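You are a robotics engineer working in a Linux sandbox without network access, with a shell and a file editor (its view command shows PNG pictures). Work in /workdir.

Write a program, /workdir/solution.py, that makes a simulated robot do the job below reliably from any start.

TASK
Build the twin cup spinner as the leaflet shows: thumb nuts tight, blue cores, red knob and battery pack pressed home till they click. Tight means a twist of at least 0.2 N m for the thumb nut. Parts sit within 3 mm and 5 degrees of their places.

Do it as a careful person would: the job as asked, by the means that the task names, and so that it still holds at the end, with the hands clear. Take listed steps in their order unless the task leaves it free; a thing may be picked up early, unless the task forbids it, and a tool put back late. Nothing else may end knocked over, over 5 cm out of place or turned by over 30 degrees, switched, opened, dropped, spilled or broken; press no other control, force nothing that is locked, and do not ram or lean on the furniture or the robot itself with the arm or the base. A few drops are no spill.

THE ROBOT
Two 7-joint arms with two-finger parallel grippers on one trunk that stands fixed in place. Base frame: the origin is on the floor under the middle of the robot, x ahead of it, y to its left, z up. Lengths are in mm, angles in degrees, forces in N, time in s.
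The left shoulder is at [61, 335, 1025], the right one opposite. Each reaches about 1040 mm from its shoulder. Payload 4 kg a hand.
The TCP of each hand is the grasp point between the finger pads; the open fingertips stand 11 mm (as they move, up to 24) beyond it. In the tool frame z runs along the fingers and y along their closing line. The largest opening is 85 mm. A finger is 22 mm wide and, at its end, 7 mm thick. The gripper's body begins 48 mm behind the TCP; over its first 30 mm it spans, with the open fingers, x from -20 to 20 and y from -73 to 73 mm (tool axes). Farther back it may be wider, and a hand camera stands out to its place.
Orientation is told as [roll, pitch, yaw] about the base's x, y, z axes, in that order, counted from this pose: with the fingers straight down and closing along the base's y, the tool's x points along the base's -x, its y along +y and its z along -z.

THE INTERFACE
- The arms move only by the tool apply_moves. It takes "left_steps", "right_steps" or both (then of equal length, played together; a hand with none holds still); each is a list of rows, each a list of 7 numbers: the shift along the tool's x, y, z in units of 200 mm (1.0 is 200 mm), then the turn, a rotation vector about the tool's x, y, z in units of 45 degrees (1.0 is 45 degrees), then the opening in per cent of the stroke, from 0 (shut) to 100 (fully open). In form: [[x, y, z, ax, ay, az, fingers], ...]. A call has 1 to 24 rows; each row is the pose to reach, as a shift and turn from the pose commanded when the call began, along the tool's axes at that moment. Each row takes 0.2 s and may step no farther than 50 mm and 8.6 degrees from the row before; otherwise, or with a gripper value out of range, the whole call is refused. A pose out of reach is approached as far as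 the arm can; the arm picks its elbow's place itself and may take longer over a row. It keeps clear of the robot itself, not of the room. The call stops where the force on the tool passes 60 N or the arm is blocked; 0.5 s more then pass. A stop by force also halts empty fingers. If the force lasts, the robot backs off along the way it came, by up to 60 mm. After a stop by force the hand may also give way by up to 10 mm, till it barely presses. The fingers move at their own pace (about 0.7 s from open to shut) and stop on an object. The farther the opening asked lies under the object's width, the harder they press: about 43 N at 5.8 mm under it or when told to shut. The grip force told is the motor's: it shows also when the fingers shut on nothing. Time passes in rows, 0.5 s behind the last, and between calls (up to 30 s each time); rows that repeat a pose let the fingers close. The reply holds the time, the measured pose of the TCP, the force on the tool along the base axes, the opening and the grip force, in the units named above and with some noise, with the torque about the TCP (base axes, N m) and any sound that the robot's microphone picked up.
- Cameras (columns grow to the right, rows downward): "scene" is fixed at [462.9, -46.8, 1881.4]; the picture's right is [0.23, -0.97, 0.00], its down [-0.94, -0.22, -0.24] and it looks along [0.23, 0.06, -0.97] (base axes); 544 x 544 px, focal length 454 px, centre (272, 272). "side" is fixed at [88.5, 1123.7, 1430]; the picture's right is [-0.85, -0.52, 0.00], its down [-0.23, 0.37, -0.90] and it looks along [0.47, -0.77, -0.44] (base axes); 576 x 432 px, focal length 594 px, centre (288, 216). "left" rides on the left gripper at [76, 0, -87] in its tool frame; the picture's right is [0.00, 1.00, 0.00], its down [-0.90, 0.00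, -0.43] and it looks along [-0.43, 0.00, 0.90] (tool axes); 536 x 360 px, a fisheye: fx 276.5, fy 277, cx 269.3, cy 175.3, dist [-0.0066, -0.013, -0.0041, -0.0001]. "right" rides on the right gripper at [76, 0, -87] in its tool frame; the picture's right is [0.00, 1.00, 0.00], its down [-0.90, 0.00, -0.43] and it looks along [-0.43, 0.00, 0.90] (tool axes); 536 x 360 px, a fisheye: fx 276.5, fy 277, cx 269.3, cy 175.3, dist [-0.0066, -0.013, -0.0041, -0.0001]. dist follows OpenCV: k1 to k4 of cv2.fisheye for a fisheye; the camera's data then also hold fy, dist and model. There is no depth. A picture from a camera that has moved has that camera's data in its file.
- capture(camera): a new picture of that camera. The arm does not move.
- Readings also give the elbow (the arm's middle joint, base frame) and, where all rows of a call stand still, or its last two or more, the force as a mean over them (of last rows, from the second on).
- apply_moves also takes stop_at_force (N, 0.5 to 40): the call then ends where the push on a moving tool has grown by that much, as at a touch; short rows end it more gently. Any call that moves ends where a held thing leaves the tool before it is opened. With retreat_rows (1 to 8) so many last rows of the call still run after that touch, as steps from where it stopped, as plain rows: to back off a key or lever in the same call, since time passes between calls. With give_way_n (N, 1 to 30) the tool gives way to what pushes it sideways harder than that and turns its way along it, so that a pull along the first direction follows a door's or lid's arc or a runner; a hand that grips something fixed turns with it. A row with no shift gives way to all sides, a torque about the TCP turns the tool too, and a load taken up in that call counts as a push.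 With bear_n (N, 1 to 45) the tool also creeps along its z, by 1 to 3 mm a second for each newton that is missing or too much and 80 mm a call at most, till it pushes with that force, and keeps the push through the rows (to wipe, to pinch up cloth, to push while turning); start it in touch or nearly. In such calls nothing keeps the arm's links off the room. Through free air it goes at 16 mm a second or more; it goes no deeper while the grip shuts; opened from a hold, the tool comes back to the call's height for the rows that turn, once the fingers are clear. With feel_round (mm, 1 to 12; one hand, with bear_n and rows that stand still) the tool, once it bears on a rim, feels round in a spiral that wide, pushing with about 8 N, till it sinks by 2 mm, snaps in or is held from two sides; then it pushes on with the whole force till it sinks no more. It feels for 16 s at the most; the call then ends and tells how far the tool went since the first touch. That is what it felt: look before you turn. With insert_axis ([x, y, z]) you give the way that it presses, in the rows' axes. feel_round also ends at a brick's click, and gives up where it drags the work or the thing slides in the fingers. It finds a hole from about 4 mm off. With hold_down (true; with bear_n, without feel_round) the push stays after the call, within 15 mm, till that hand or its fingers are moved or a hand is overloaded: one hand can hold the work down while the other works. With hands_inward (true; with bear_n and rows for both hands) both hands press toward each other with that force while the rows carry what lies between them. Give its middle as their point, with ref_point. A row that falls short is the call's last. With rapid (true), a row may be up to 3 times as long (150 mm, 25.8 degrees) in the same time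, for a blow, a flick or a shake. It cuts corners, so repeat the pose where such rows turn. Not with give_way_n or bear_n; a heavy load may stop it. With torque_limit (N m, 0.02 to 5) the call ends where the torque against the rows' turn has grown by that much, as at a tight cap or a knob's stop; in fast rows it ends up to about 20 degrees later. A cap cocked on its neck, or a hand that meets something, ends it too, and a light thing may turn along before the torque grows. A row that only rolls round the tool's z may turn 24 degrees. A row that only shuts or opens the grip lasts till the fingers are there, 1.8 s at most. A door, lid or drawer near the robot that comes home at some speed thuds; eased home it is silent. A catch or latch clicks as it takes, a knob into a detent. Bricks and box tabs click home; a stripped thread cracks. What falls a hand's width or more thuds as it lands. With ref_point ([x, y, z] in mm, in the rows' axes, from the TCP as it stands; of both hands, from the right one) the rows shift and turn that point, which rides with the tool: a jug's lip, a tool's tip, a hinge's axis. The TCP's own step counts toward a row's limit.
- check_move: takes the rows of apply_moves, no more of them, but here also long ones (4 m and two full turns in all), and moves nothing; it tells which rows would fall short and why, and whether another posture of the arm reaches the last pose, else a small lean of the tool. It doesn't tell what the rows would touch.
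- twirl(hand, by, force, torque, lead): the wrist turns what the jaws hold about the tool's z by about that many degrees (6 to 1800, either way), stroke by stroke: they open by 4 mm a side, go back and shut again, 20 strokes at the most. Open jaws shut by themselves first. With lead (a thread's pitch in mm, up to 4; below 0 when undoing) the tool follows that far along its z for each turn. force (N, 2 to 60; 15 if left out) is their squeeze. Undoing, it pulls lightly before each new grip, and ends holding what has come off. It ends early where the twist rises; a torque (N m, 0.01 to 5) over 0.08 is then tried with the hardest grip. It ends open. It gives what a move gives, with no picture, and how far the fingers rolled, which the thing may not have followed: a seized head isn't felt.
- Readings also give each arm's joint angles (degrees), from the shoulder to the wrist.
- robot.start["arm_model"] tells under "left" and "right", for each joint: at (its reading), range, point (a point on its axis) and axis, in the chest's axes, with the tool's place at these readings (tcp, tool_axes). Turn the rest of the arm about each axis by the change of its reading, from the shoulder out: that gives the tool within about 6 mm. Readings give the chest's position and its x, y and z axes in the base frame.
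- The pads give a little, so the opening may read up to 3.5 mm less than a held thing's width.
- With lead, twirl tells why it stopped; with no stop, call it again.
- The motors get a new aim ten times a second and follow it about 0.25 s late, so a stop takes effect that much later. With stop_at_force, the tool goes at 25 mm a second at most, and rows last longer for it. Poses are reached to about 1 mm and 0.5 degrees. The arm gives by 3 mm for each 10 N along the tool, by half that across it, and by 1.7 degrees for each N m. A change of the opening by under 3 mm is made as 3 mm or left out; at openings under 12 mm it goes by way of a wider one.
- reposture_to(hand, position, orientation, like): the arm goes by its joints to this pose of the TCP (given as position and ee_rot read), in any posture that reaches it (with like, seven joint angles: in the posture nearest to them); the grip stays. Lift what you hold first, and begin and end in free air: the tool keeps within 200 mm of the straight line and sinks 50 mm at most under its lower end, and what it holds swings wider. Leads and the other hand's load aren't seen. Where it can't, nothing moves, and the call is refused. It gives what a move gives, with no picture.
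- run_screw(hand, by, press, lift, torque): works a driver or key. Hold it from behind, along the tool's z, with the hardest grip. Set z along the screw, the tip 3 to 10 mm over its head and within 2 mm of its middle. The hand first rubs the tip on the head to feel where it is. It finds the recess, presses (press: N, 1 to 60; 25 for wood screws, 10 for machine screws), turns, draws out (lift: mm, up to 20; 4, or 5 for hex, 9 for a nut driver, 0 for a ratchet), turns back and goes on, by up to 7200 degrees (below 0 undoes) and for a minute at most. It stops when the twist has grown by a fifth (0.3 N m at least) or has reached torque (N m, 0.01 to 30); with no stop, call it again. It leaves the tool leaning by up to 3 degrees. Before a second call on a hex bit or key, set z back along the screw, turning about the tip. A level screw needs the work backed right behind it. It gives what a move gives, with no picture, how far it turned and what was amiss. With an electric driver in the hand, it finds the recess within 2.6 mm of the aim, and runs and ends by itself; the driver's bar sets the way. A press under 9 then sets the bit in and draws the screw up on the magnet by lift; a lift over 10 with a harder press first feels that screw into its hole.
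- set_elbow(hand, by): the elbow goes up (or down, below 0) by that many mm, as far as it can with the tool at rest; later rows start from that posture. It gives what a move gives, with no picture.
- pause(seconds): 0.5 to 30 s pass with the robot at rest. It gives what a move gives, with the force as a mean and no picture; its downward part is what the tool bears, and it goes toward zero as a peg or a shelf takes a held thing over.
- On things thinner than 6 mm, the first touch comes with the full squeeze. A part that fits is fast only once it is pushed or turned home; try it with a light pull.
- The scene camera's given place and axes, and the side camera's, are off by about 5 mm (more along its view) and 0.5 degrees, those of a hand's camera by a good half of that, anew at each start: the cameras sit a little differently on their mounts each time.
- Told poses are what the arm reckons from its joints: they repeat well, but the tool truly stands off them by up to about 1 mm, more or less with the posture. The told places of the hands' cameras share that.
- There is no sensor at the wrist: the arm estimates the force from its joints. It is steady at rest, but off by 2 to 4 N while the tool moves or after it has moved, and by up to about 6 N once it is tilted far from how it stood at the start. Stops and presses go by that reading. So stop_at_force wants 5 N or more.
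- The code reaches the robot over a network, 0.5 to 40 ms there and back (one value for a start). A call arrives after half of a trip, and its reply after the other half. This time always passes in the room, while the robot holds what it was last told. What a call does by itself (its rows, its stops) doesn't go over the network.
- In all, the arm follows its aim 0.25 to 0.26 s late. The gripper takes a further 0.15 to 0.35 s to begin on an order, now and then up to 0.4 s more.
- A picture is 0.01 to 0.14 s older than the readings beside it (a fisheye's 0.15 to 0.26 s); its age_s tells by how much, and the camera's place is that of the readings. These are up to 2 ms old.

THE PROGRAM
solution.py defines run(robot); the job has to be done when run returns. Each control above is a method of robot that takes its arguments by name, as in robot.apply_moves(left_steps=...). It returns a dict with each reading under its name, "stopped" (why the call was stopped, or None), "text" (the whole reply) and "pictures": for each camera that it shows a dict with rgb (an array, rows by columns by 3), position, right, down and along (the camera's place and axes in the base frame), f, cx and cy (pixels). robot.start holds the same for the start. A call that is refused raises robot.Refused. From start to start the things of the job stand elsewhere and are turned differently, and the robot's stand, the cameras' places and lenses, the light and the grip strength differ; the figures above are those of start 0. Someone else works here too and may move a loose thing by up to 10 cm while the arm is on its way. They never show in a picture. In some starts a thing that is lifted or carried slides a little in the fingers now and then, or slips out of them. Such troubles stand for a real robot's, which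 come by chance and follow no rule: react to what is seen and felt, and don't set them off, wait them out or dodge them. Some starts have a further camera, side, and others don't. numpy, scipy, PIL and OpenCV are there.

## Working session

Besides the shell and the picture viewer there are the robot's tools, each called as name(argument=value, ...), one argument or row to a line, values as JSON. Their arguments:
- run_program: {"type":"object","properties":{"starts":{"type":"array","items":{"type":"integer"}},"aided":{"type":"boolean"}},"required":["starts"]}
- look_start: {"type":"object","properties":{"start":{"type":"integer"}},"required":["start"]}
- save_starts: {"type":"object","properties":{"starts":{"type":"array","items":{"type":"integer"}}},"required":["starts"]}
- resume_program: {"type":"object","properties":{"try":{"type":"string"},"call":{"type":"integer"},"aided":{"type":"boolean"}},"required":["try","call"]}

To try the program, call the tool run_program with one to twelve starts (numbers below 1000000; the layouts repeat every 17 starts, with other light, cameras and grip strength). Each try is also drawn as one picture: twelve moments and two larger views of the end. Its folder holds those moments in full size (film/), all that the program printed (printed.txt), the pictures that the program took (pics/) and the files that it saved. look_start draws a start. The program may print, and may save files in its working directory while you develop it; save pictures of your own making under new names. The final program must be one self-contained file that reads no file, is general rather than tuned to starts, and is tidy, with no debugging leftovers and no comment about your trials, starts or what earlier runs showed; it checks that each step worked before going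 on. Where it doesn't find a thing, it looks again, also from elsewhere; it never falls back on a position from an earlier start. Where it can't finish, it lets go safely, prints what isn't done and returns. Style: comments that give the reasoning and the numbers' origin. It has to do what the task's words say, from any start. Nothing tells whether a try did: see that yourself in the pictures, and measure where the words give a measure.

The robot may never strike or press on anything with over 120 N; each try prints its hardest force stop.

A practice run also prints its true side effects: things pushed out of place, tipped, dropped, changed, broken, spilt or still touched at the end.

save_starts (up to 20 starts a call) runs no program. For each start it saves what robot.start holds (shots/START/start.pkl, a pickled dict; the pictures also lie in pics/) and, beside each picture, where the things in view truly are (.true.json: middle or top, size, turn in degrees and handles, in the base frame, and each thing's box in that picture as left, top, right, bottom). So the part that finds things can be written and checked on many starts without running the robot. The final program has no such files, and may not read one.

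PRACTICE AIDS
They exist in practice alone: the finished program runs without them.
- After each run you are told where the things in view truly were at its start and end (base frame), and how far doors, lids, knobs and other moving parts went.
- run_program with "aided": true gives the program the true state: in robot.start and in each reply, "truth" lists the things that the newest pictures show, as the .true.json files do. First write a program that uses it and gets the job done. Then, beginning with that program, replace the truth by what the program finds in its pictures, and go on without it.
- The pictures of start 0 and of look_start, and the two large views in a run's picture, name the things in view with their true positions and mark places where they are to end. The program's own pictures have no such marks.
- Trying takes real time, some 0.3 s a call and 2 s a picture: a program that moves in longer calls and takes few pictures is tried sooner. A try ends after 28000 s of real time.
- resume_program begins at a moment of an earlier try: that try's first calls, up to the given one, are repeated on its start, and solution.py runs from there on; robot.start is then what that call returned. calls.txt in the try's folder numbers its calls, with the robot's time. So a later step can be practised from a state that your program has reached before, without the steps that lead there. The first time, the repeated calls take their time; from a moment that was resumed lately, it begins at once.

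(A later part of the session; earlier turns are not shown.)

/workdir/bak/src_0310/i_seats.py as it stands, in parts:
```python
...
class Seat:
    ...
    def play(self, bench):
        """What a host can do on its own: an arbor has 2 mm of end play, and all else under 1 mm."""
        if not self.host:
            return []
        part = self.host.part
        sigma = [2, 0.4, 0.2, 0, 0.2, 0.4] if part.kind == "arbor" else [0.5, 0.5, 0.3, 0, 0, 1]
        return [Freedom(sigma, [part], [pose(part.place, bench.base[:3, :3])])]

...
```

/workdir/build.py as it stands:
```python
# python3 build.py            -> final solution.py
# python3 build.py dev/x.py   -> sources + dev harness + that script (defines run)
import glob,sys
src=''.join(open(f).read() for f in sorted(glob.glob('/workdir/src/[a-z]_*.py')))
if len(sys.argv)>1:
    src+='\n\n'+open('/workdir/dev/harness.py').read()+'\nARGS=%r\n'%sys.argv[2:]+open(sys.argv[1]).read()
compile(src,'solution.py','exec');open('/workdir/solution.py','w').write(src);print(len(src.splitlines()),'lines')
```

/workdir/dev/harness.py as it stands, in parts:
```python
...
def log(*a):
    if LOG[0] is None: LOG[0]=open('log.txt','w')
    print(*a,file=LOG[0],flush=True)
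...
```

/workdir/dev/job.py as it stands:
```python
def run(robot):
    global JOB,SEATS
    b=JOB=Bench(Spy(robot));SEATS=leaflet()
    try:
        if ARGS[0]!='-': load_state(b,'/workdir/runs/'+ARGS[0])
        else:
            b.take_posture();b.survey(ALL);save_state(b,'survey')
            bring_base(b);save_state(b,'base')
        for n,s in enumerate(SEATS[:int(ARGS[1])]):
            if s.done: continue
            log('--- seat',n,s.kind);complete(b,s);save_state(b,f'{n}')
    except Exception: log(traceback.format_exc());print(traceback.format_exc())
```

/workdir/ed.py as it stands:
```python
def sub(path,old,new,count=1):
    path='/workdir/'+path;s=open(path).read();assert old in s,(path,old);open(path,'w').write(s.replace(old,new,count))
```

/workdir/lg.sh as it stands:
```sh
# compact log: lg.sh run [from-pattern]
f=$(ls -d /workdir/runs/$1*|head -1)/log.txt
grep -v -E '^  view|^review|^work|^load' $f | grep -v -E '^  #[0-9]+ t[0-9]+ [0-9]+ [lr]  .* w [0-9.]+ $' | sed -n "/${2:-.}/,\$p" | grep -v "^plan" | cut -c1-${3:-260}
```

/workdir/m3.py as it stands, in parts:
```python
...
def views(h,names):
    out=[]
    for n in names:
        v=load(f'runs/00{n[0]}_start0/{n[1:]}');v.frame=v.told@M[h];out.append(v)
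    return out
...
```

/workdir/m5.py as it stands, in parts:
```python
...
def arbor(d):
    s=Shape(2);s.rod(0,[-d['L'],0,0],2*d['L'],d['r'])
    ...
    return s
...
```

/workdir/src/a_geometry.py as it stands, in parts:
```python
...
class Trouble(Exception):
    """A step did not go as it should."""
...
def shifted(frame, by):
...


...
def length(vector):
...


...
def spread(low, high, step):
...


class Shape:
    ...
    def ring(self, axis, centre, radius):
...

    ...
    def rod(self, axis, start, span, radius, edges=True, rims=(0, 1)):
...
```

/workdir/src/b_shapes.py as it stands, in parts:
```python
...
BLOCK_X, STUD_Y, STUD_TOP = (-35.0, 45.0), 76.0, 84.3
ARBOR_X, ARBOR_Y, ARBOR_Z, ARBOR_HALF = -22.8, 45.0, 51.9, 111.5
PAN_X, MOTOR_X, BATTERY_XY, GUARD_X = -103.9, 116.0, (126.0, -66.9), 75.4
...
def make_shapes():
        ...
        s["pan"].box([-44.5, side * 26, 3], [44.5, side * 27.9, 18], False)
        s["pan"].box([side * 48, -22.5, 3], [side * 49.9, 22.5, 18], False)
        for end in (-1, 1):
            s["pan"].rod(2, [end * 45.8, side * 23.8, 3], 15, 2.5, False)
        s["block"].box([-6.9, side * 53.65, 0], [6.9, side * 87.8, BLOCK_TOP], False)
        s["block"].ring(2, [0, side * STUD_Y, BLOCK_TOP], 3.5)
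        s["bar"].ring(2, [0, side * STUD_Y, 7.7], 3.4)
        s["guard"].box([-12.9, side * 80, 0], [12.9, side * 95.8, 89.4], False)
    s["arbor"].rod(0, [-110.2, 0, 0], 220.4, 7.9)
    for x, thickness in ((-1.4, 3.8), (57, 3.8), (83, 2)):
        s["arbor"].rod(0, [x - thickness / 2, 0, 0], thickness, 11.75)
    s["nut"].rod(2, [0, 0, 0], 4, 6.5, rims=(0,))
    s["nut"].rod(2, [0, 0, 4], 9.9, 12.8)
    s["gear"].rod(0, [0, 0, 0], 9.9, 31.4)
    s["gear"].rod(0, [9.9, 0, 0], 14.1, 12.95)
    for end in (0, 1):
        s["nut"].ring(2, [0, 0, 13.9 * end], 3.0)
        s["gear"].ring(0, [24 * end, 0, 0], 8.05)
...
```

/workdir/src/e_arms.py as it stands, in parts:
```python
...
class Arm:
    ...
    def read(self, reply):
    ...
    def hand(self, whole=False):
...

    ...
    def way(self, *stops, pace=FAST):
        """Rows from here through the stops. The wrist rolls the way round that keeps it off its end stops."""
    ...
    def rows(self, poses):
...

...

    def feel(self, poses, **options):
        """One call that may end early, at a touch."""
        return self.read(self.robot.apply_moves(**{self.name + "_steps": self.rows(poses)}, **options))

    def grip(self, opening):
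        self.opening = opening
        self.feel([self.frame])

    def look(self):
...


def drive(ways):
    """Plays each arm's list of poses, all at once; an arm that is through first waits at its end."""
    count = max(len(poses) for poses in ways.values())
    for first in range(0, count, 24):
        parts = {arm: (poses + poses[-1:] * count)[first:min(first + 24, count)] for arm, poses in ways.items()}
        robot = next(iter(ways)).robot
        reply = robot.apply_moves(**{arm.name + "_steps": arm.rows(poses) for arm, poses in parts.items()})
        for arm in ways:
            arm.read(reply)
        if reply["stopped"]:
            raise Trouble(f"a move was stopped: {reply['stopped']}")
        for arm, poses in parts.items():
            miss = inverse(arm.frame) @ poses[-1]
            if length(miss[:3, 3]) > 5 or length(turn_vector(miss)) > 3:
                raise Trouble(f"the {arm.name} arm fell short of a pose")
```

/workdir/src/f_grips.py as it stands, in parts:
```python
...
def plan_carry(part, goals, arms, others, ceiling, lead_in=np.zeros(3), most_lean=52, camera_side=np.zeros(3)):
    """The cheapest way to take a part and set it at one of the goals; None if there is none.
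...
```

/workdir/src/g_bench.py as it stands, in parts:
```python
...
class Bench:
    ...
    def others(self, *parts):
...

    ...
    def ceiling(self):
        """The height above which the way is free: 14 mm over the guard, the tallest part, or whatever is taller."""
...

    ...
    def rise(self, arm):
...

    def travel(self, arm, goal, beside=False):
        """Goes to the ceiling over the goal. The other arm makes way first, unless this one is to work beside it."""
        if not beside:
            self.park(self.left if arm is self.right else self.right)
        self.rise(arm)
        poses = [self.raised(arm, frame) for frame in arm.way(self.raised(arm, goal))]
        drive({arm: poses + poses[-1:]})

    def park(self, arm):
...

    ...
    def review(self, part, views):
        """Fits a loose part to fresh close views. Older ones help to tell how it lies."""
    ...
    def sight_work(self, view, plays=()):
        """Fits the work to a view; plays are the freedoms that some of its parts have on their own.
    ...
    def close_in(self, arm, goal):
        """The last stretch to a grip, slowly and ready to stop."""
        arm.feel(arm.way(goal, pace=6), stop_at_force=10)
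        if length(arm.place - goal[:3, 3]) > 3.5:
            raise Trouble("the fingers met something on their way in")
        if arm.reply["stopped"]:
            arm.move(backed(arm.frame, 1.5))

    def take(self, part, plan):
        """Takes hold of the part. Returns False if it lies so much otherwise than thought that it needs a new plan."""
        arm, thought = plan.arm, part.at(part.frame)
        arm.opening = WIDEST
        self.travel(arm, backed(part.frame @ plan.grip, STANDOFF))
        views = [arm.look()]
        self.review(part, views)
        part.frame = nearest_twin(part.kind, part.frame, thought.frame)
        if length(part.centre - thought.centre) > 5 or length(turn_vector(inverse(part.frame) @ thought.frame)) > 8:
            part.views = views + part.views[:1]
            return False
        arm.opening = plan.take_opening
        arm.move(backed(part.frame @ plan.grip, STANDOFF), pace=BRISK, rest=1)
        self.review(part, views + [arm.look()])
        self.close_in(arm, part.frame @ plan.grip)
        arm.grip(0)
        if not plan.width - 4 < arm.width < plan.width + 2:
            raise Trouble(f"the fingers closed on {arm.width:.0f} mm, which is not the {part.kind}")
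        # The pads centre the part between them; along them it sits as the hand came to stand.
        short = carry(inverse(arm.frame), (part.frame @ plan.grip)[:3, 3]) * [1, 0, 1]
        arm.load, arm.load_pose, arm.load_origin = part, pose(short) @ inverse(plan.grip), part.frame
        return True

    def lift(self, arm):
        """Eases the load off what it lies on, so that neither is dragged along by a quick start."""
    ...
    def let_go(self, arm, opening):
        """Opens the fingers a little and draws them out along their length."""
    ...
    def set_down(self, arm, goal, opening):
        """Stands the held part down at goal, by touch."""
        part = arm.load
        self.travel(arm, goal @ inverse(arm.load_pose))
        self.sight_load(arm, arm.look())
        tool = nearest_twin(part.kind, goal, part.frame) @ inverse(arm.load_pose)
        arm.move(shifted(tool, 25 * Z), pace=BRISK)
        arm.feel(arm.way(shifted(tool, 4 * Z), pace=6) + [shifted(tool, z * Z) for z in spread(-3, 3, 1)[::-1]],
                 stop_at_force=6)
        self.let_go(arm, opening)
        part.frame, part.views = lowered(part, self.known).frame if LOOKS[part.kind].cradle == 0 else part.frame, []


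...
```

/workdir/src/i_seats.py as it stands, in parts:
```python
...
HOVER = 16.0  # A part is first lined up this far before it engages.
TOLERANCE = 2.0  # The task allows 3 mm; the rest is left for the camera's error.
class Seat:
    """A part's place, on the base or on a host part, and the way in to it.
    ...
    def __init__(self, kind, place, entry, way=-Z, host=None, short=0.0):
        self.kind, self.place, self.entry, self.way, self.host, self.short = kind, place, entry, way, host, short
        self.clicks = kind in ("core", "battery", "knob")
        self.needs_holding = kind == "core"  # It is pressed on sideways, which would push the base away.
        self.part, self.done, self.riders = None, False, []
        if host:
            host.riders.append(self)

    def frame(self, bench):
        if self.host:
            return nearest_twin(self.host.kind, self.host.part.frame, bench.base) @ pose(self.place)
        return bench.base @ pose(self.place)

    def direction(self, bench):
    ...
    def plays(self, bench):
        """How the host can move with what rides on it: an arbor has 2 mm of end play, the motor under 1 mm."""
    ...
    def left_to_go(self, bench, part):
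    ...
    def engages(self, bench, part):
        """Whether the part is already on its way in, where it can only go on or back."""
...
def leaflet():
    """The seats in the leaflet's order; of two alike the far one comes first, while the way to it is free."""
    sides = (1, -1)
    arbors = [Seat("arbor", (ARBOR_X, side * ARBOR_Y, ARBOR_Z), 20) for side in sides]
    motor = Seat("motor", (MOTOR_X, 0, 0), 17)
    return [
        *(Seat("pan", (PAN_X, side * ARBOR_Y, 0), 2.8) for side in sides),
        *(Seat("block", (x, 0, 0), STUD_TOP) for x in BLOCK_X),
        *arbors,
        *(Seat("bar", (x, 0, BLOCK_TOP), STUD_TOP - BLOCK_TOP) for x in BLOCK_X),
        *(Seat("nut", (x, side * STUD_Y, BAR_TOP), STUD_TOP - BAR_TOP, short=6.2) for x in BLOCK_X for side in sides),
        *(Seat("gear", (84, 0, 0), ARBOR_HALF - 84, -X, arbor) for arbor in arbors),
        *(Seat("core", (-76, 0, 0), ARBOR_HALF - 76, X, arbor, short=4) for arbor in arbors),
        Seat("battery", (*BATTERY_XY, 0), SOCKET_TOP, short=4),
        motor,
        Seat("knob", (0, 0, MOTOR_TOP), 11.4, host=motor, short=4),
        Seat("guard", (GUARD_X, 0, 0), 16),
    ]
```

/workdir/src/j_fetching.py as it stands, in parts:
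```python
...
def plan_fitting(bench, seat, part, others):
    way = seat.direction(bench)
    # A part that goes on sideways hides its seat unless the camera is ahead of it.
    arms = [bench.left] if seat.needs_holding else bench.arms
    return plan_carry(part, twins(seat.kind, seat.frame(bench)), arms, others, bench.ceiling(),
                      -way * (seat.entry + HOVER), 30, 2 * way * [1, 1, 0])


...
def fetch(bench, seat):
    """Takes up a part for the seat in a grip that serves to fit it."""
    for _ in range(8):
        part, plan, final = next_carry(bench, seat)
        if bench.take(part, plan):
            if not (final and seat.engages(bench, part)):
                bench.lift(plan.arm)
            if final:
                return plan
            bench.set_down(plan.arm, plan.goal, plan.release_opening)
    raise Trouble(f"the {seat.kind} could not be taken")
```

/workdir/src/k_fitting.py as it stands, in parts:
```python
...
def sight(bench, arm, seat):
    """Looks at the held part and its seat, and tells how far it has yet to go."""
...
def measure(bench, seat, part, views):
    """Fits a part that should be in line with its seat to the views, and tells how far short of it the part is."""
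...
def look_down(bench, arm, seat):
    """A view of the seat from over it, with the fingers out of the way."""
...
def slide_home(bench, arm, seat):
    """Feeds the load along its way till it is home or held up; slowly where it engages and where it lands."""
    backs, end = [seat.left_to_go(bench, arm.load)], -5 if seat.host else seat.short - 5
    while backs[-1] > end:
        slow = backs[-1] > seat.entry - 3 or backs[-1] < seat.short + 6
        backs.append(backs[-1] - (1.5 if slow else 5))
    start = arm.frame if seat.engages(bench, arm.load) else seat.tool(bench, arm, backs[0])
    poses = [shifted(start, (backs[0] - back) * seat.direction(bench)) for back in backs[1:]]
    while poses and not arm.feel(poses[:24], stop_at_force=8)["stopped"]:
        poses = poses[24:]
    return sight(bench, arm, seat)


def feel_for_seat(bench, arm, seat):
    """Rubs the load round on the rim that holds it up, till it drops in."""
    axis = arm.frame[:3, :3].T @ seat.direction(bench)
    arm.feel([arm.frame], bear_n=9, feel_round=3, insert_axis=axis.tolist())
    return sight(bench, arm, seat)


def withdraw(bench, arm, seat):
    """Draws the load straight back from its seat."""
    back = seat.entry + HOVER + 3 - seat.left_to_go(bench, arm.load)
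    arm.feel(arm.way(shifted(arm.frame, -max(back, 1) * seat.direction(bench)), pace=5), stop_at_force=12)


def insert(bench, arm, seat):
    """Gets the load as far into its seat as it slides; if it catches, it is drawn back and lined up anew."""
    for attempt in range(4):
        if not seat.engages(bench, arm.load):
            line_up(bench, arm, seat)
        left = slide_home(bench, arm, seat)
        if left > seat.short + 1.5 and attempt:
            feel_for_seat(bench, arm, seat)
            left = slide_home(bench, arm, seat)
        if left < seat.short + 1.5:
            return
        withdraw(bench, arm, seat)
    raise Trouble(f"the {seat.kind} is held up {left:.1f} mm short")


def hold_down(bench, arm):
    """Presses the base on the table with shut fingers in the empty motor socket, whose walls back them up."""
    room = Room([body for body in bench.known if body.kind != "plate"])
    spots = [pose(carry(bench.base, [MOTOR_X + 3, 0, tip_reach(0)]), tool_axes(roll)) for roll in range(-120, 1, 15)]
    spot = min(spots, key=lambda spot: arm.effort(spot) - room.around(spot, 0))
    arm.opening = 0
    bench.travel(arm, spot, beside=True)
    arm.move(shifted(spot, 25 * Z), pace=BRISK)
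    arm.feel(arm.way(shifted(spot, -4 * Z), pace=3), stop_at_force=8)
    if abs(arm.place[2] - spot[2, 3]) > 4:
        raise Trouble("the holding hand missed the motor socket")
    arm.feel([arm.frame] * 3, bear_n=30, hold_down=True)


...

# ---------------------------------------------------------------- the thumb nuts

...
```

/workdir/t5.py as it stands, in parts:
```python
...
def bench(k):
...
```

View /workdir/v/a.png

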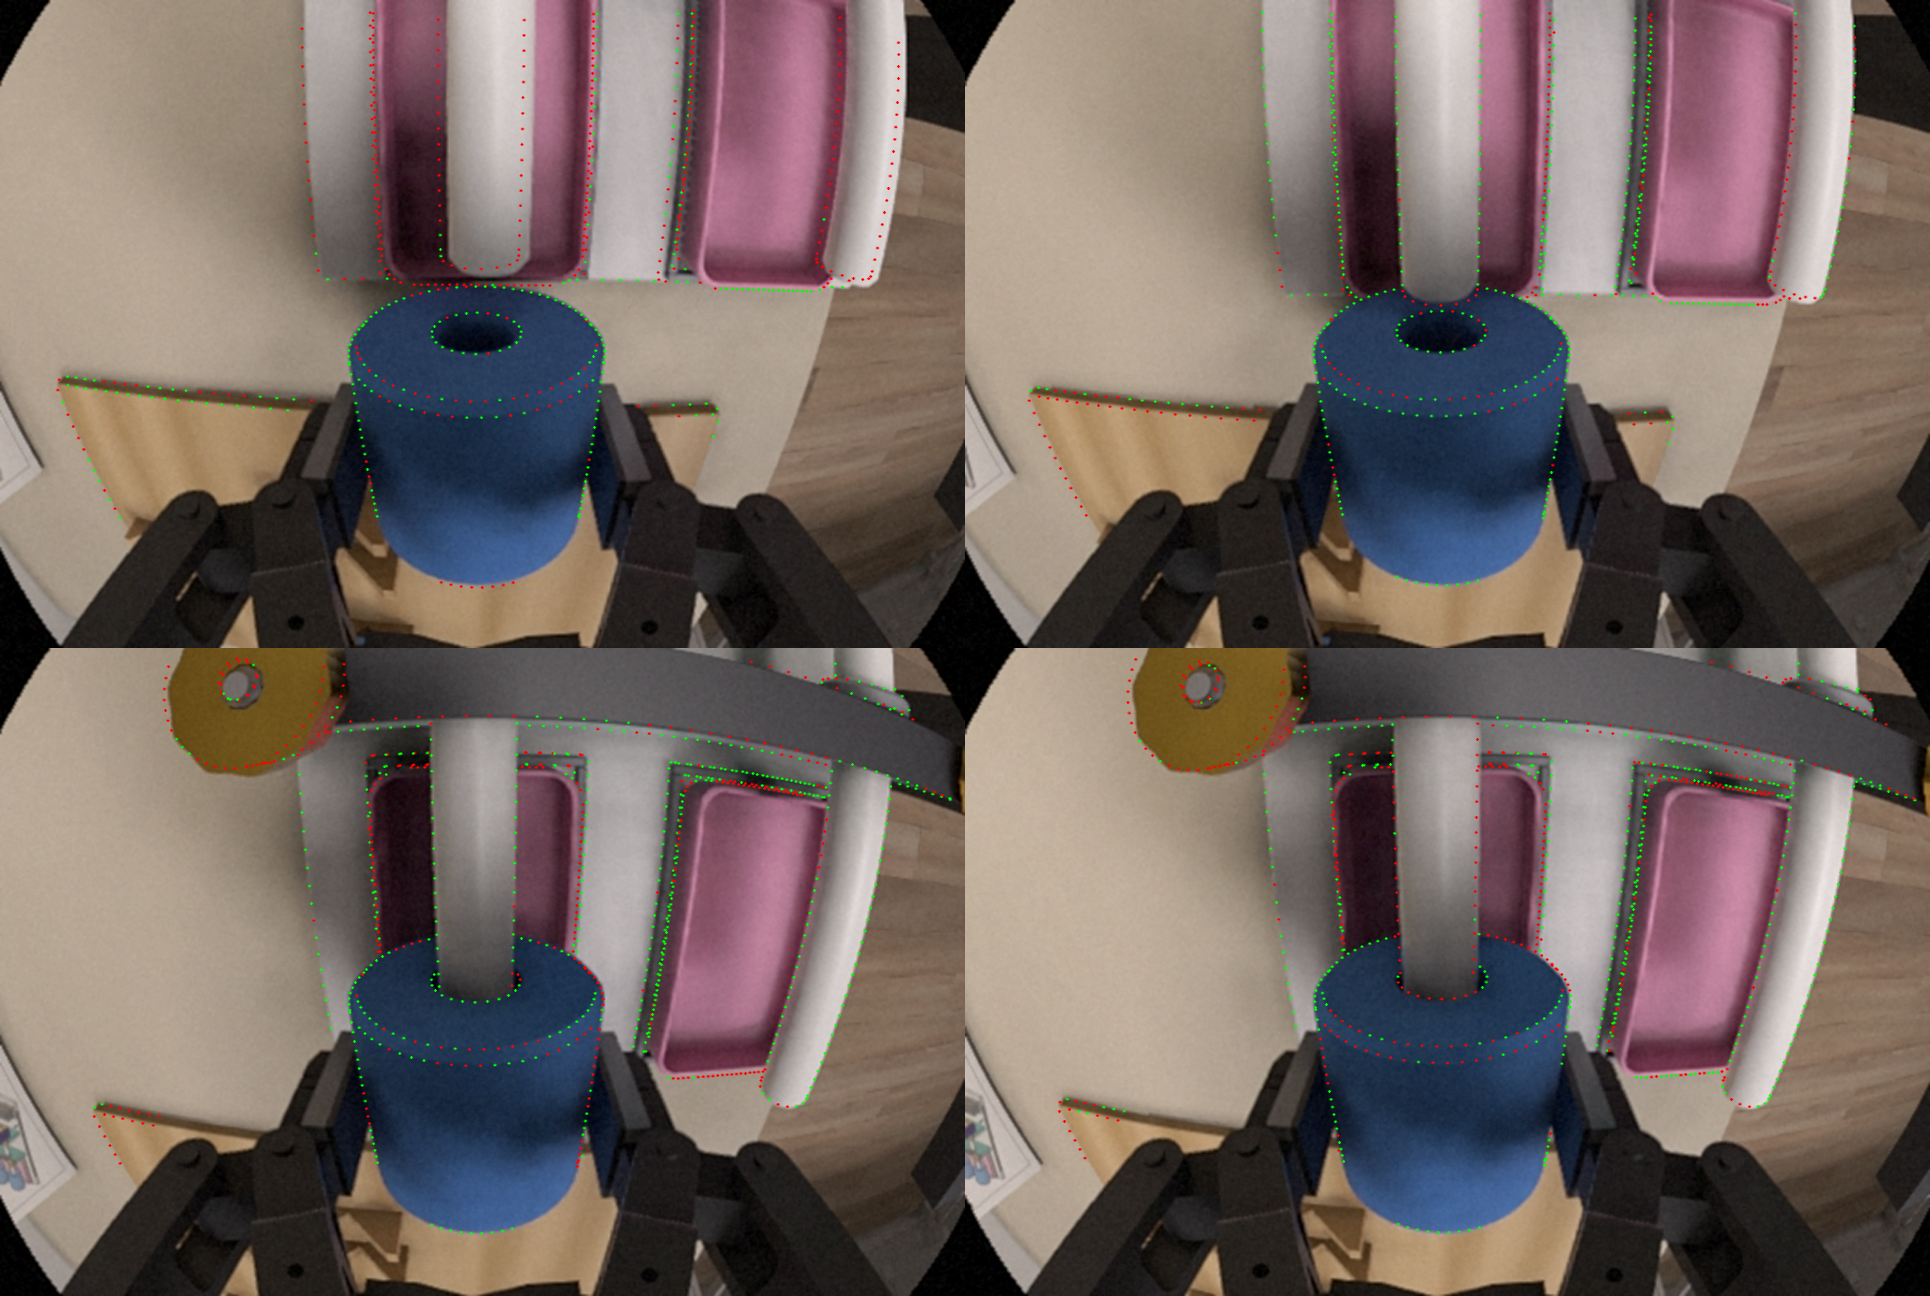

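```bash
cd /workdir && python3 - <<'EOF'
from ed import sub
sub('src/e_arms.py','''    def feel(self, poses, **options):
        """One call that may end early, at a touch."""
        return self.read(self.robot.apply_moves(**{self.name + "_steps": self.rows(poses)}, **options))

    def grip(self, opening):
        self.opening = opening
        self.feel([self.frame])
''','''    def feel(self, poses, force):
        """Moves through the poses till the push has grown by the force; tells whether it has."""
        return any(play({self: poses[first:first + 24]}, stop_at_force=force) for first in range(0, len(poses), 24))

    def grip(self, opening):
        self.opening = opening
        play({self: [self.frame]})
''')
sub('src/e_arms.py','''def drive(ways):
''','''def play(ways, **options):
    """One call with a list of poses for each arm. Tells why it was stopped, if it was."""
    robot = next(iter(ways)).robot
    reply = robot.apply_moves(**{arm.name + "_steps": arm.rows(poses) for arm, poses in ways.items()}, **options)
    for arm in ways:
        arm.read(reply)
    return reply["stopped"]


def drive(ways):
''')
sub('src/e_arms.py','''        robot = next(iter(ways)).robot
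        reply = robot.apply_moves(**{arm.name + "_steps": arm.rows(poses) for arm, poses in parts.items()})
        for arm in ways:
            arm.read(reply)
        if reply["stopped"]:
            raise Trouble(f"a move was stopped: {reply['stopped']}")
''','''        stopped = play(parts)
        if stopped:
            raise Trouble(f"a move was stopped: {stopped}")
''')
sub('src/g_bench.py','''        arm.feel(arm.way(goal, pace=6), stop_at_force=10)
        if length(arm.place - goal[:3, 3]) > 3.5:
            raise Trouble("the fingers met something on their way in")
        if arm.reply["stopped"]:
''','''        touched = arm.feel(arm.way(goal, pace=6), 10)
        if length(arm.place - goal[:3, 3]) > 3.5:
            raise Trouble("the fingers met something on their way in")
        if touched:
''')
sub('src/g_bench.py','''        arm.feel(arm.way(shifted(tool, 4 * Z), pace=6) + [shifted(tool, z * Z) for z in spread(-3, 3, 1)[::-1]],
                 stop_at_force=6)
''','''        arm.feel(arm.way(shifted(tool, 4 * Z), pace=6) + [shifted(tool, z * Z) for z in spread(-3, 3, 1)[::-1]], 6)
''')
sub('src/g_bench.py','''        if not beside:
            self.park(self.left if arm is self.right else self.right)
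''','''        other = self.left if arm is self.right else self.right
        if not (beside or other.load):
            self.park(other)
''')
sub('src/g_bench.py','''    def take(self, part, plan):
        """Takes hold of the part. Returns False if it lies so much otherwise than thought that it needs a new plan."""
''','''    def take(self, part, plan, locate):
        """Takes hold of the part, which locate fits to fresh views on the way.

        Returns False if the part lies so much otherwise than thought that it needs a new plan.
        """
''')
sub('src/g_bench.py','''        self.review(part, views)
        part.frame = nearest''','''        locate(part, views)
        part.frame = nearest''')
sub('src/g_bench.py','''        self.review(part, views + [arm.look()])''','''        locate(part, views + [arm.look()])''')
sub('src/j_fetching.py','''        if bench.take(part, plan):
            if not (final and seat.engages(bench, part)):
                bench.lift(plan.arm)
''','''        if bench.take(part, plan, bench.review):
            bench.lift(plan.arm)
''')
sub('src/j_fetching.py','bench.left] if seat.needs_holding else','bench.left] if seat.kind == "core" else')
sub('src/j_fetching.py','''    arms = [bench.left]''','''    # The right hand is needed at the far end of a core's arbor.
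    arms = [bench.left]''')
sub('src/i_seats.py','''        self.needs_holding = kind == "core"  # It is pressed on sideways, which would push the base away.
''','')
sub('src/i_seats.py','''    def frame(self, bench):''','''    def attach(self, bench, part):
        """Counts the part to the work, although it may not be home or fast yet."""
        bench.loose = [other for other in bench.loose if other is not part]
        bench.work.append(part)
        self.part, self.done = part, False

    def detach(self, bench):
        bench.work.remove(self.part)
        self.part, self.done = None, False

    def frame(self, bench):''')
s=open('src/k_fitting.py').read()
a=s.index('def hold_down(');b=s.index('# ---------------------------------------------------------------- the thumb nuts')
s=s[:a]+'''def take_in_place(bench, seat, arms, camera_side=np.zeros(3)):
    """Takes hold of a seat's part where it sits."""
    def locate(part, views):
        bench.sight_work(views[-1], seat.plays(bench))
        measure(bench, seat, part, views[-1:])

    for _ in range(2):
        plan = plan_carry(seat.part, [seat.part.frame], arms, bench.others(seat.part), bench.ceiling(),
                          camera_side=camera_side)
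        if plan and bench.take(seat.part, plan, locate):
            return plan
    raise Trouble(f"the fingers can't get at the {seat.kind}")


def press_home(bench, arm, seat):
    """Pushes harder by steps till the catch clicks; push fits take 30 N at the most.

    A core goes on sideways, which would push the base away. So the other hand pushes back on the gear at the
    arbor's other end, with its camera turned away, and that also keeps the gear against its collar.
    """
    pushes = {arm: seat.direction(bench)}
    if seat.kind == "core":
        hold = take_in_place(bench, seat.host.riders[0], [bench.right], 4 * pushes[arm])
        bench.right.load = None
        pushes[bench.right] = -pushes[arm]
    for force in (14, 24, 36):
        if not arm.heard_click:
            # The arm gives by up to 0.3 mm for each newton.
            steps = spread(0, 6 + 0.3 * force, 1)[1:]
            play({hand: [shifted(hand.frame, step * way) for step in steps] for hand, way in pushes.items()},
                 stop_at_force=force)
            log('press', arm.force, seat.left_to_go(bench, arm.load), arm.heard_click)
    log('after press', arm.force, sight(bench, arm, seat))
    if seat.kind == "core":
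        bench.let_go(bench.right, hold.release_opening)
        bench.rise(bench.right)
    if not arm.heard_click:
        raise Trouble(f"the {seat.kind} did not click")


def fit_part(bench, seat):
    """Fits a part from the table, or finishes with one that was left partway in."""
    if seat.part:
        plan = take_in_place(bench, seat, [bench.left] if seat.kind == "core" else bench.arms)
        bench.loose.append(seat.part)
        seat.detach(bench)
    else:
        plan = fetch(bench, seat)
        bench.travel(plan.arm, shifted(plan.goal, -(seat.entry + HOVER) * seat.direction(bench)) @ plan.grip)
    arm, part = plan.arm, plan.arm.load
    arm.heard_click = False
    insert(bench, arm, seat)
    if seat.clicks:
        press_home(bench, arm, seat)
    seat.attach(bench, part)
    bench.let_go(arm, plan.release_opening)
    left = measure(bench, seat, part, [look_down(bench, arm, seat)])
    if left > TOLERANCE + (seat.short if seat.kind == "nut" else 0):
        raise Trouble(f"the {seat.kind} stands {left:.1f} mm short of its place")
    seat.done = seat.kind != "nut"


'''+s[b:]
open('src/k_fitting.py','w').write(s)
sub('src/k_fitting.py','''    poses = [shifted(start, (backs[0] - back) * seat.direction(bench)) for back in backs[1:]]
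    while poses and not arm.feel(poses[:24], stop_at_force=8)["stopped"]:
        poses = poses[24:]
''','''    arm.feel([shifted(start, (backs[0] - back) * seat.direction(bench)) for back in backs[1:]], 8)
''')
sub('src/k_fitting.py','''arm.feel([arm.frame], bear_n=9''','''play({arm: [arm.frame]}, bear_n=9''')
sub('src/k_fitting.py','''pace=5), stop_at_force=12)''','''pace=5), 12)''')
sub('src/k_fitting.py','seat.short + 1.5','seat.short + 2.3',9)
sub('src/i_seats.py','''Seat("core", (-76, 0, 0), ARBOR_HALF - 76, X, arbor, short=4)''','''Seat("core", (-71.5, 0, 0), ARBOR_HALF - 71.5, X, arbor, short=3)''')
sub('src/b_shapes.py','''    s["arbor"].rod(0, [-110.2, 0, 0], 220.4, 7.9)
''','''    s["arbor"].rod(0, [-110.2, 0, 0], 220.4, 7.9)
''')
EOF
cat dimfit.py | head -40;  python3 sv.py 024 18 19 -s 6 -b 230,110,310,200 -n
```

```text
from sv import *
def dimfit(maker,d,keys,groups,rounds=4,span=1.5):
    """groups: list of (sigma, [(view, others, frame)]); frames in a group move together (own axes)"""
    G=[]
    for sig,L in groups:
        bs=[Body('x',maker(d),f) for v,o,f in L];G.append((Freedom(sig,bs,[b.frame for b in bs]),[(v,o,b) for (v,o,f),b in zip(L,bs)]))
    def score(sh):
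        t=[]
        for fr,L in G:
            for v,o,b in L:
                x=Outline(v,Body('x',sh,b.frame),o,1);s=x.strength[:,x.strength.shape[1]//2];t.append(s/(s+.15))
        return np.concatenate(t).mean()
    for r in range(rounds):
        sh=maker(d)
        for fr,L in G:
            for v,o,b in L: b.shape=sh
            fit([(v,b) for v,o,b in L],[fr],[],(2,1.5,1.5))
        for k in keys:
            xs=d[k]+np.linspace(-span,span,13)/(1+r*.7);d[k]=round(float(xs[np.argmax([score(maker({**d,k:x})) for x in xs])]),2)
        print(d,'%.3f'%score(maker(d)),*[fr.total for fr,L in G],flush=True)
    sh=maker(d)
    return [(v,o,Body('x',sh,b.frame)) for fr,L in G for v,o,b in L]
def show(out,cols=2,size=700):
    ims=[]
    for v,o,b in out:
        px=v.project(b.corners);lo=np.maximum(px.min(0)-10,0);hi=np.minimum(px.max(0)+10,v.size)
        ims.append(draw(v,[b],o,min(6,size/max(hi-lo)),(*lo,*hi)))
    tile(ims,cols)
```

View /workdir/v/a.png

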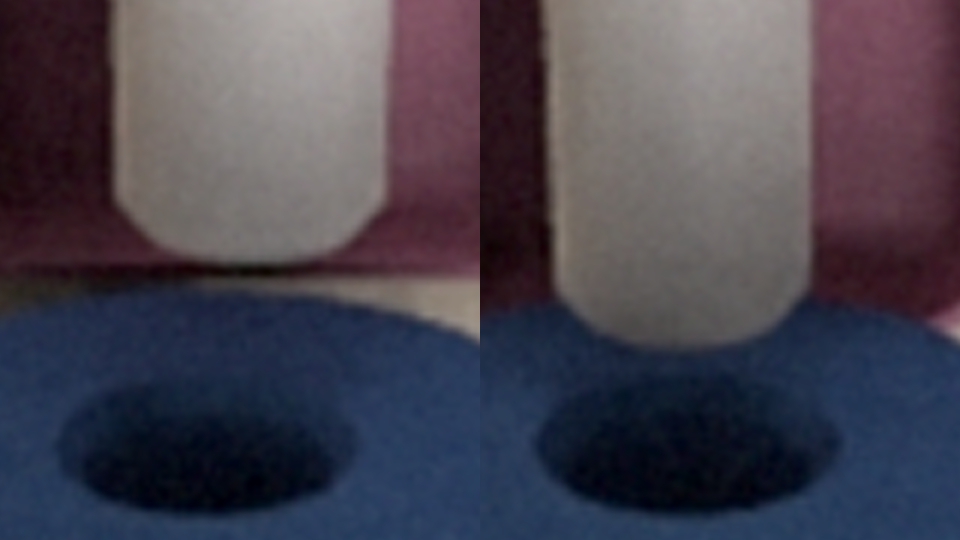

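```bash
cd /workdir && export OMP_NUM_THREADS=1 && python3 - <<'EOF'
from ed import sub
sub('src/b_shapes.py','''    s["arbor"].rod(0, [-110.2, 0, 0], 220.4, 7.9)
''','''    s["arbor"].rod(0, [-110.2, 0, 0], 220.4, 7.9, rims=(1,))
    s["arbor"].rod(0, [-112.8, 0, 0], 3, 6.2, False)
    s["arbor"].ring(0, [-112.8, 0, 0], 6.2)
''')
sub('src/i_seats.py','ARBOR_HALF - 71.5','41.5')
sub('src/i_seats.py','ARBOR_HALF - 84','27')
sub('src/b_shapes.py','ARBOR_X, ARBOR_Y, ARBOR_Z, ARBOR_HALF = -22.8, 45.0, 51.9, 111.5','ARBOR_X, ARBOR_Y, ARBOR_Z = -22.8, 45.0, 51.9')
EOF
grep -n ARBOR_HALF src/*; python3 build.py dev/job.py 022_start0/state_11.pkl 30
```

```text
2175 lines
```

resume_program(
  try="022_start0",
  call=431,
)

```text
start 0: the program ran to its end; ended at 1092 s after 71 calls; force stops 0; side effects: tt core1 is still touched; picture: runs/025_start0/film.png
truly, at the start (base frame, mm): spinner base middle [718.0, 40.0, 790.0], turned -89.0 degrees; pink drip pan middle [645.0, 444.0, 757.0], turned -92.0 degrees; bearing block middle [752.0, -177.0, 778.0], turned -90.0 degrees; clamp bar middle [752.0, -277.0, 762.0], turned -90.0 degrees; white arbor middle [798.0, 374.0, 771.0], turned -111.0 degrees; yellow gear middle [617.0, -184.0, 796.0], turned 92.0 degrees; pink drip pan middle [641.0, 314.0, 757.0], turned -92.0 degrees; bearing block middle [752.0, -227.0, 778.0], turned -90.0 degrees; clamp bar middle [752.0, -324.0, 762.0], turned -90.0 degrees; white arbor middle [853.0, 372.0, 771.0], turned -111.0 degrees; yellow gear middle [617.0, -249.0, 796.0], turned 92.0 degrees; spinner motor middle [617.0, -361.0, 791.0], turned -90.0 degrees; gear guard middle [754.0, -382.0, 801.0], turned -90.0 degrees; blue cup core middle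 [725.0, 437.0, 792.0], turned 114.0 degrees; blue cup core middle [721.0, 317.0, 792.0], turned 112.0 degrees; thumb nut middle [581.0, 471.0, 755.0], turned -92.0 degrees
truly, at the end (base frame, mm): spinner base middle [601.0, 30.0, 790.0], turned -91.0 degrees; pink drip pan middle [558.0, 134.0, 765.0], turned -91.0 degrees; bearing block middle [601.0, 64.0, 786.0], turned -91.0 degrees; clamp bar middle [601.0, 65.0, 820.0], turned -91.0 degrees; white arbor middle [556.0, 55.0, 808.0], turned -1.0 degrees; yellow gear middle [644.0, -46.0, 807.0], turned -1.0 degrees; pink drip pan middle [648.0, 132.0, 765.0], turned -91.0 degrees; bearing block middle [600.0, -16.0, 786.0], turned -91.0 degrees; clamp bar middle [600.0, -15.0, 820.0], turned -91.0 degrees; white arbor middle [647.0, 52.0, 808.0], turned -4.0 degrees; yellow gear middle [555.0, -43.0, 807.0], turned 0.0 degrees; spinner motor middle [617.0, -361.0, 791.0], turned -90.0 degrees; gear guard middle [781.0, -467.0, 793.0], turned -90.0 degrees; blue cup core middle [725.0, 437.0, 792.0], turned 178.0 degrees; blue cup core middle [649.0, 153.0, 809.0], turned -112.0 degrees; thumb nut middle [676.0, -17.0, 831.0], turned -155.0 degrees
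Traceback (most recent call last):
  File "solution.py", line 2174, in run
    log('--- seat',n,s.kind);complete(b,s);save_state(b,f'{n}')
                             ~~~~~~~~^^^^^
  File "solution.py", line 2074, in complete
    fit_part(bench, seat)
    ~~~~~~~~^^^^^^^^^^^^^
  File "solution.py", line 2012, in fit_part
    press_home(bench, arm, seat)
    ~~~~~~~~~~^^^^^^^^^^^^^^^^^^
  File "solution.py", line 1996, in press_home
    raise Trouble(f"the {seat.kind} did not click")
<run_path>.Trouble: the core did not click
```

```bash
cd /workdir && sh lg.sh 025 'seat 13'
```

```text
--- seat 13 gear
  #457 t1020 6 r {'stop_at_force': 10} 618.6 -246.2 808.1 | 0.1 9.8 -89.8 F -0.7 -0.1 1.0 w 76.8 
sight gear left 42.91 [ 0.    1.06 -0.78] [ 0.   -0.48  0.36] host [ 0.62 -0.19 -0.03] [-0.    0.05 -0.23]
sight gear left 36.29 [-0.    0.91  0.84] [-0.   -0.53 -0.18] host [ 0.83 -0.19 -0.02] [-0.    0.03 -0.25]
  #467 t1035 14 r {'stop_at_force': 8} 555.4 -40.2 820.5 | -0.1 10.5 -91.0 F -1.5 -2.2 -1.1 w 62.3 stopped in row 14 (right hand): FORCE; 
measure gear left 1.81 [-0.    0.03  0.07] [ 0.    0.07 -0.11] 0.43/72
sight gear left 1.81 [-0.    0.03  0.07] [ 0.    0.07 -0.11] host [-0.7   0.21  0.12] [-0.   -0.01 -0.11]
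measure gear left 1.73 [ 0.    0.14 -0.06] [-0.   -0.21 -0.18] 0.72/131
=== STATE 13 call 472 t 1040 real 133
--- seat 14 core
  #478 t1050 6 l {'stop_at_force': 10} 720.9 314.5 803.9 | 0.1 -0.1 88.3 F 1.4 1.9 -0.3 w 70.3 
sight core left 60.09 [ 0.    1.88 -1.15] [ 0.   -0.31  0.28] host [-0.95 -0.45 -0.09] [-0.   -0.05 -0.02]
sight core left 49.83 [-0.    0.04 -0.59] [-0.    0.09 -0.32] host [-0.71 -0.52 -0.08] [-0.    0.01 -0.03]
  #488 t1067 20 l {'stop_at_force': 8} 647.6 152.4 821.1 | -0.1 -0.2 89.1 F 0.8 2.8 1.3 w 55.9 stopped in row 20 (left hand): FORCE; 
measure core left 0.63 [ 0.   -0.01 -0.75] [0.   0.25 0.23] 0.77/153
sight core left 0.63 [ 0.   -0.01 -0.75] [0.   0.25 0.23] host [-0.72 -0.44 -0.02] [ 0.    0.06 -0.11]
measure gear left 1.78 [0.   0.03 0.01] [-0.    0.02  0.05] 0.72/204
measure gear left 1.78 [0.   0.04 0.04] [-0.    0.02  0.13] 0.70/206
  #494 t1076 6 r {'stop_at_force': 10} 643.8 -45.1 820.5 | -0.1 -10.2 89.0 F -0.4 -1.5 0.2 w 76.8 
  #496 t1080 11 l {'stop_at_force': 14} 648.4 152.2 821.6 | -0.2 -0.3 89.0 F 0.1 13.1 -0.2 w 55.9 
  #496 t1080 11 r {'stop_at_force': 14} 644.7 -44.9 820.2 | 0.0 -9.6 88.5 F -4.0 -14.3 2.6 w 61.6 
press [ 0.1 13.1 -0.2] 1.268733471402975 False
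  #497 t1083 14 l {'stop_at_force': 24} 648.6 151.3 822.2 | -0.1 -0.9 89.1 F -1.2 26.6 2.9 w 55.9 
  #497 t1083 14 r {'stop_at_force': 24} 645.3 -44.1 820.1 | 0.2 -8.7 88.3 F -9.9 -29.4 6.2 w 61.6 
     >> ['heard: snap']
press [-1.2 26.6  2.9] 0.5110469680695295 False
  #498 t1088 17 l {'stop_at_force': 36} 648.9 150.5 821.9 | 0.1 -2.9 89.0 F -2.0 2.0 -1.2 w 55.9 stopped in row 17 (left hand): the arm was blocked; the commanded pose is now the measured one
  #498 t1088 17 r {'stop_at_force': 36} 645.5 -40.4 818.9 | 0.4 -6.6 88.8 F -3.7 -3.1 0.8 w 61.6 stopped in row 17 (left hand): the arm was blocked; the commanded pose is now the measured one
     >> ['stops so far: 1']
press [-2.   2.  -1.2] 0.198170584745974 False
measure core left 2.79 [ 0.   -0.07  0.05] [-0.   -0.07 -0.05] 0.30/140
sight core left 2.79 [ 0.   -0.07  0.05] [-0.   -0.07 -0.05] host [ 0.38 -0.5  -0.01] [-0.   -0.13  0.25]
after press [-2.   2.  -1.2] 2.792217483623471
     >> ['stops so far: 1']
     >> ['stops so far: 1']
     >> ['stops so far: 1']
Traceback (most recent call last):
  File "solution.py", line 2174, in run
    log('--- seat',n,s.kind);complete(b,s);save_state(b,f'{n}')
                             ~~~~~~~~^^^^^
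  File "solution.py", line 2074, in complete
    fit_part(bench, seat)
    ~~~~~~~~^^^^^^^^^^^^^
  File "solution.py", line 2012, in fit_part
    press_home(bench, arm, seat)
    ~~~~~~~~~~^^^^^^^^^^^^^^^^^^
  File "solution.py", line 1996, in press_home
    raise Trouble(f"the {seat.kind} did not click")
<run_path>.Trouble: the core did not click
```

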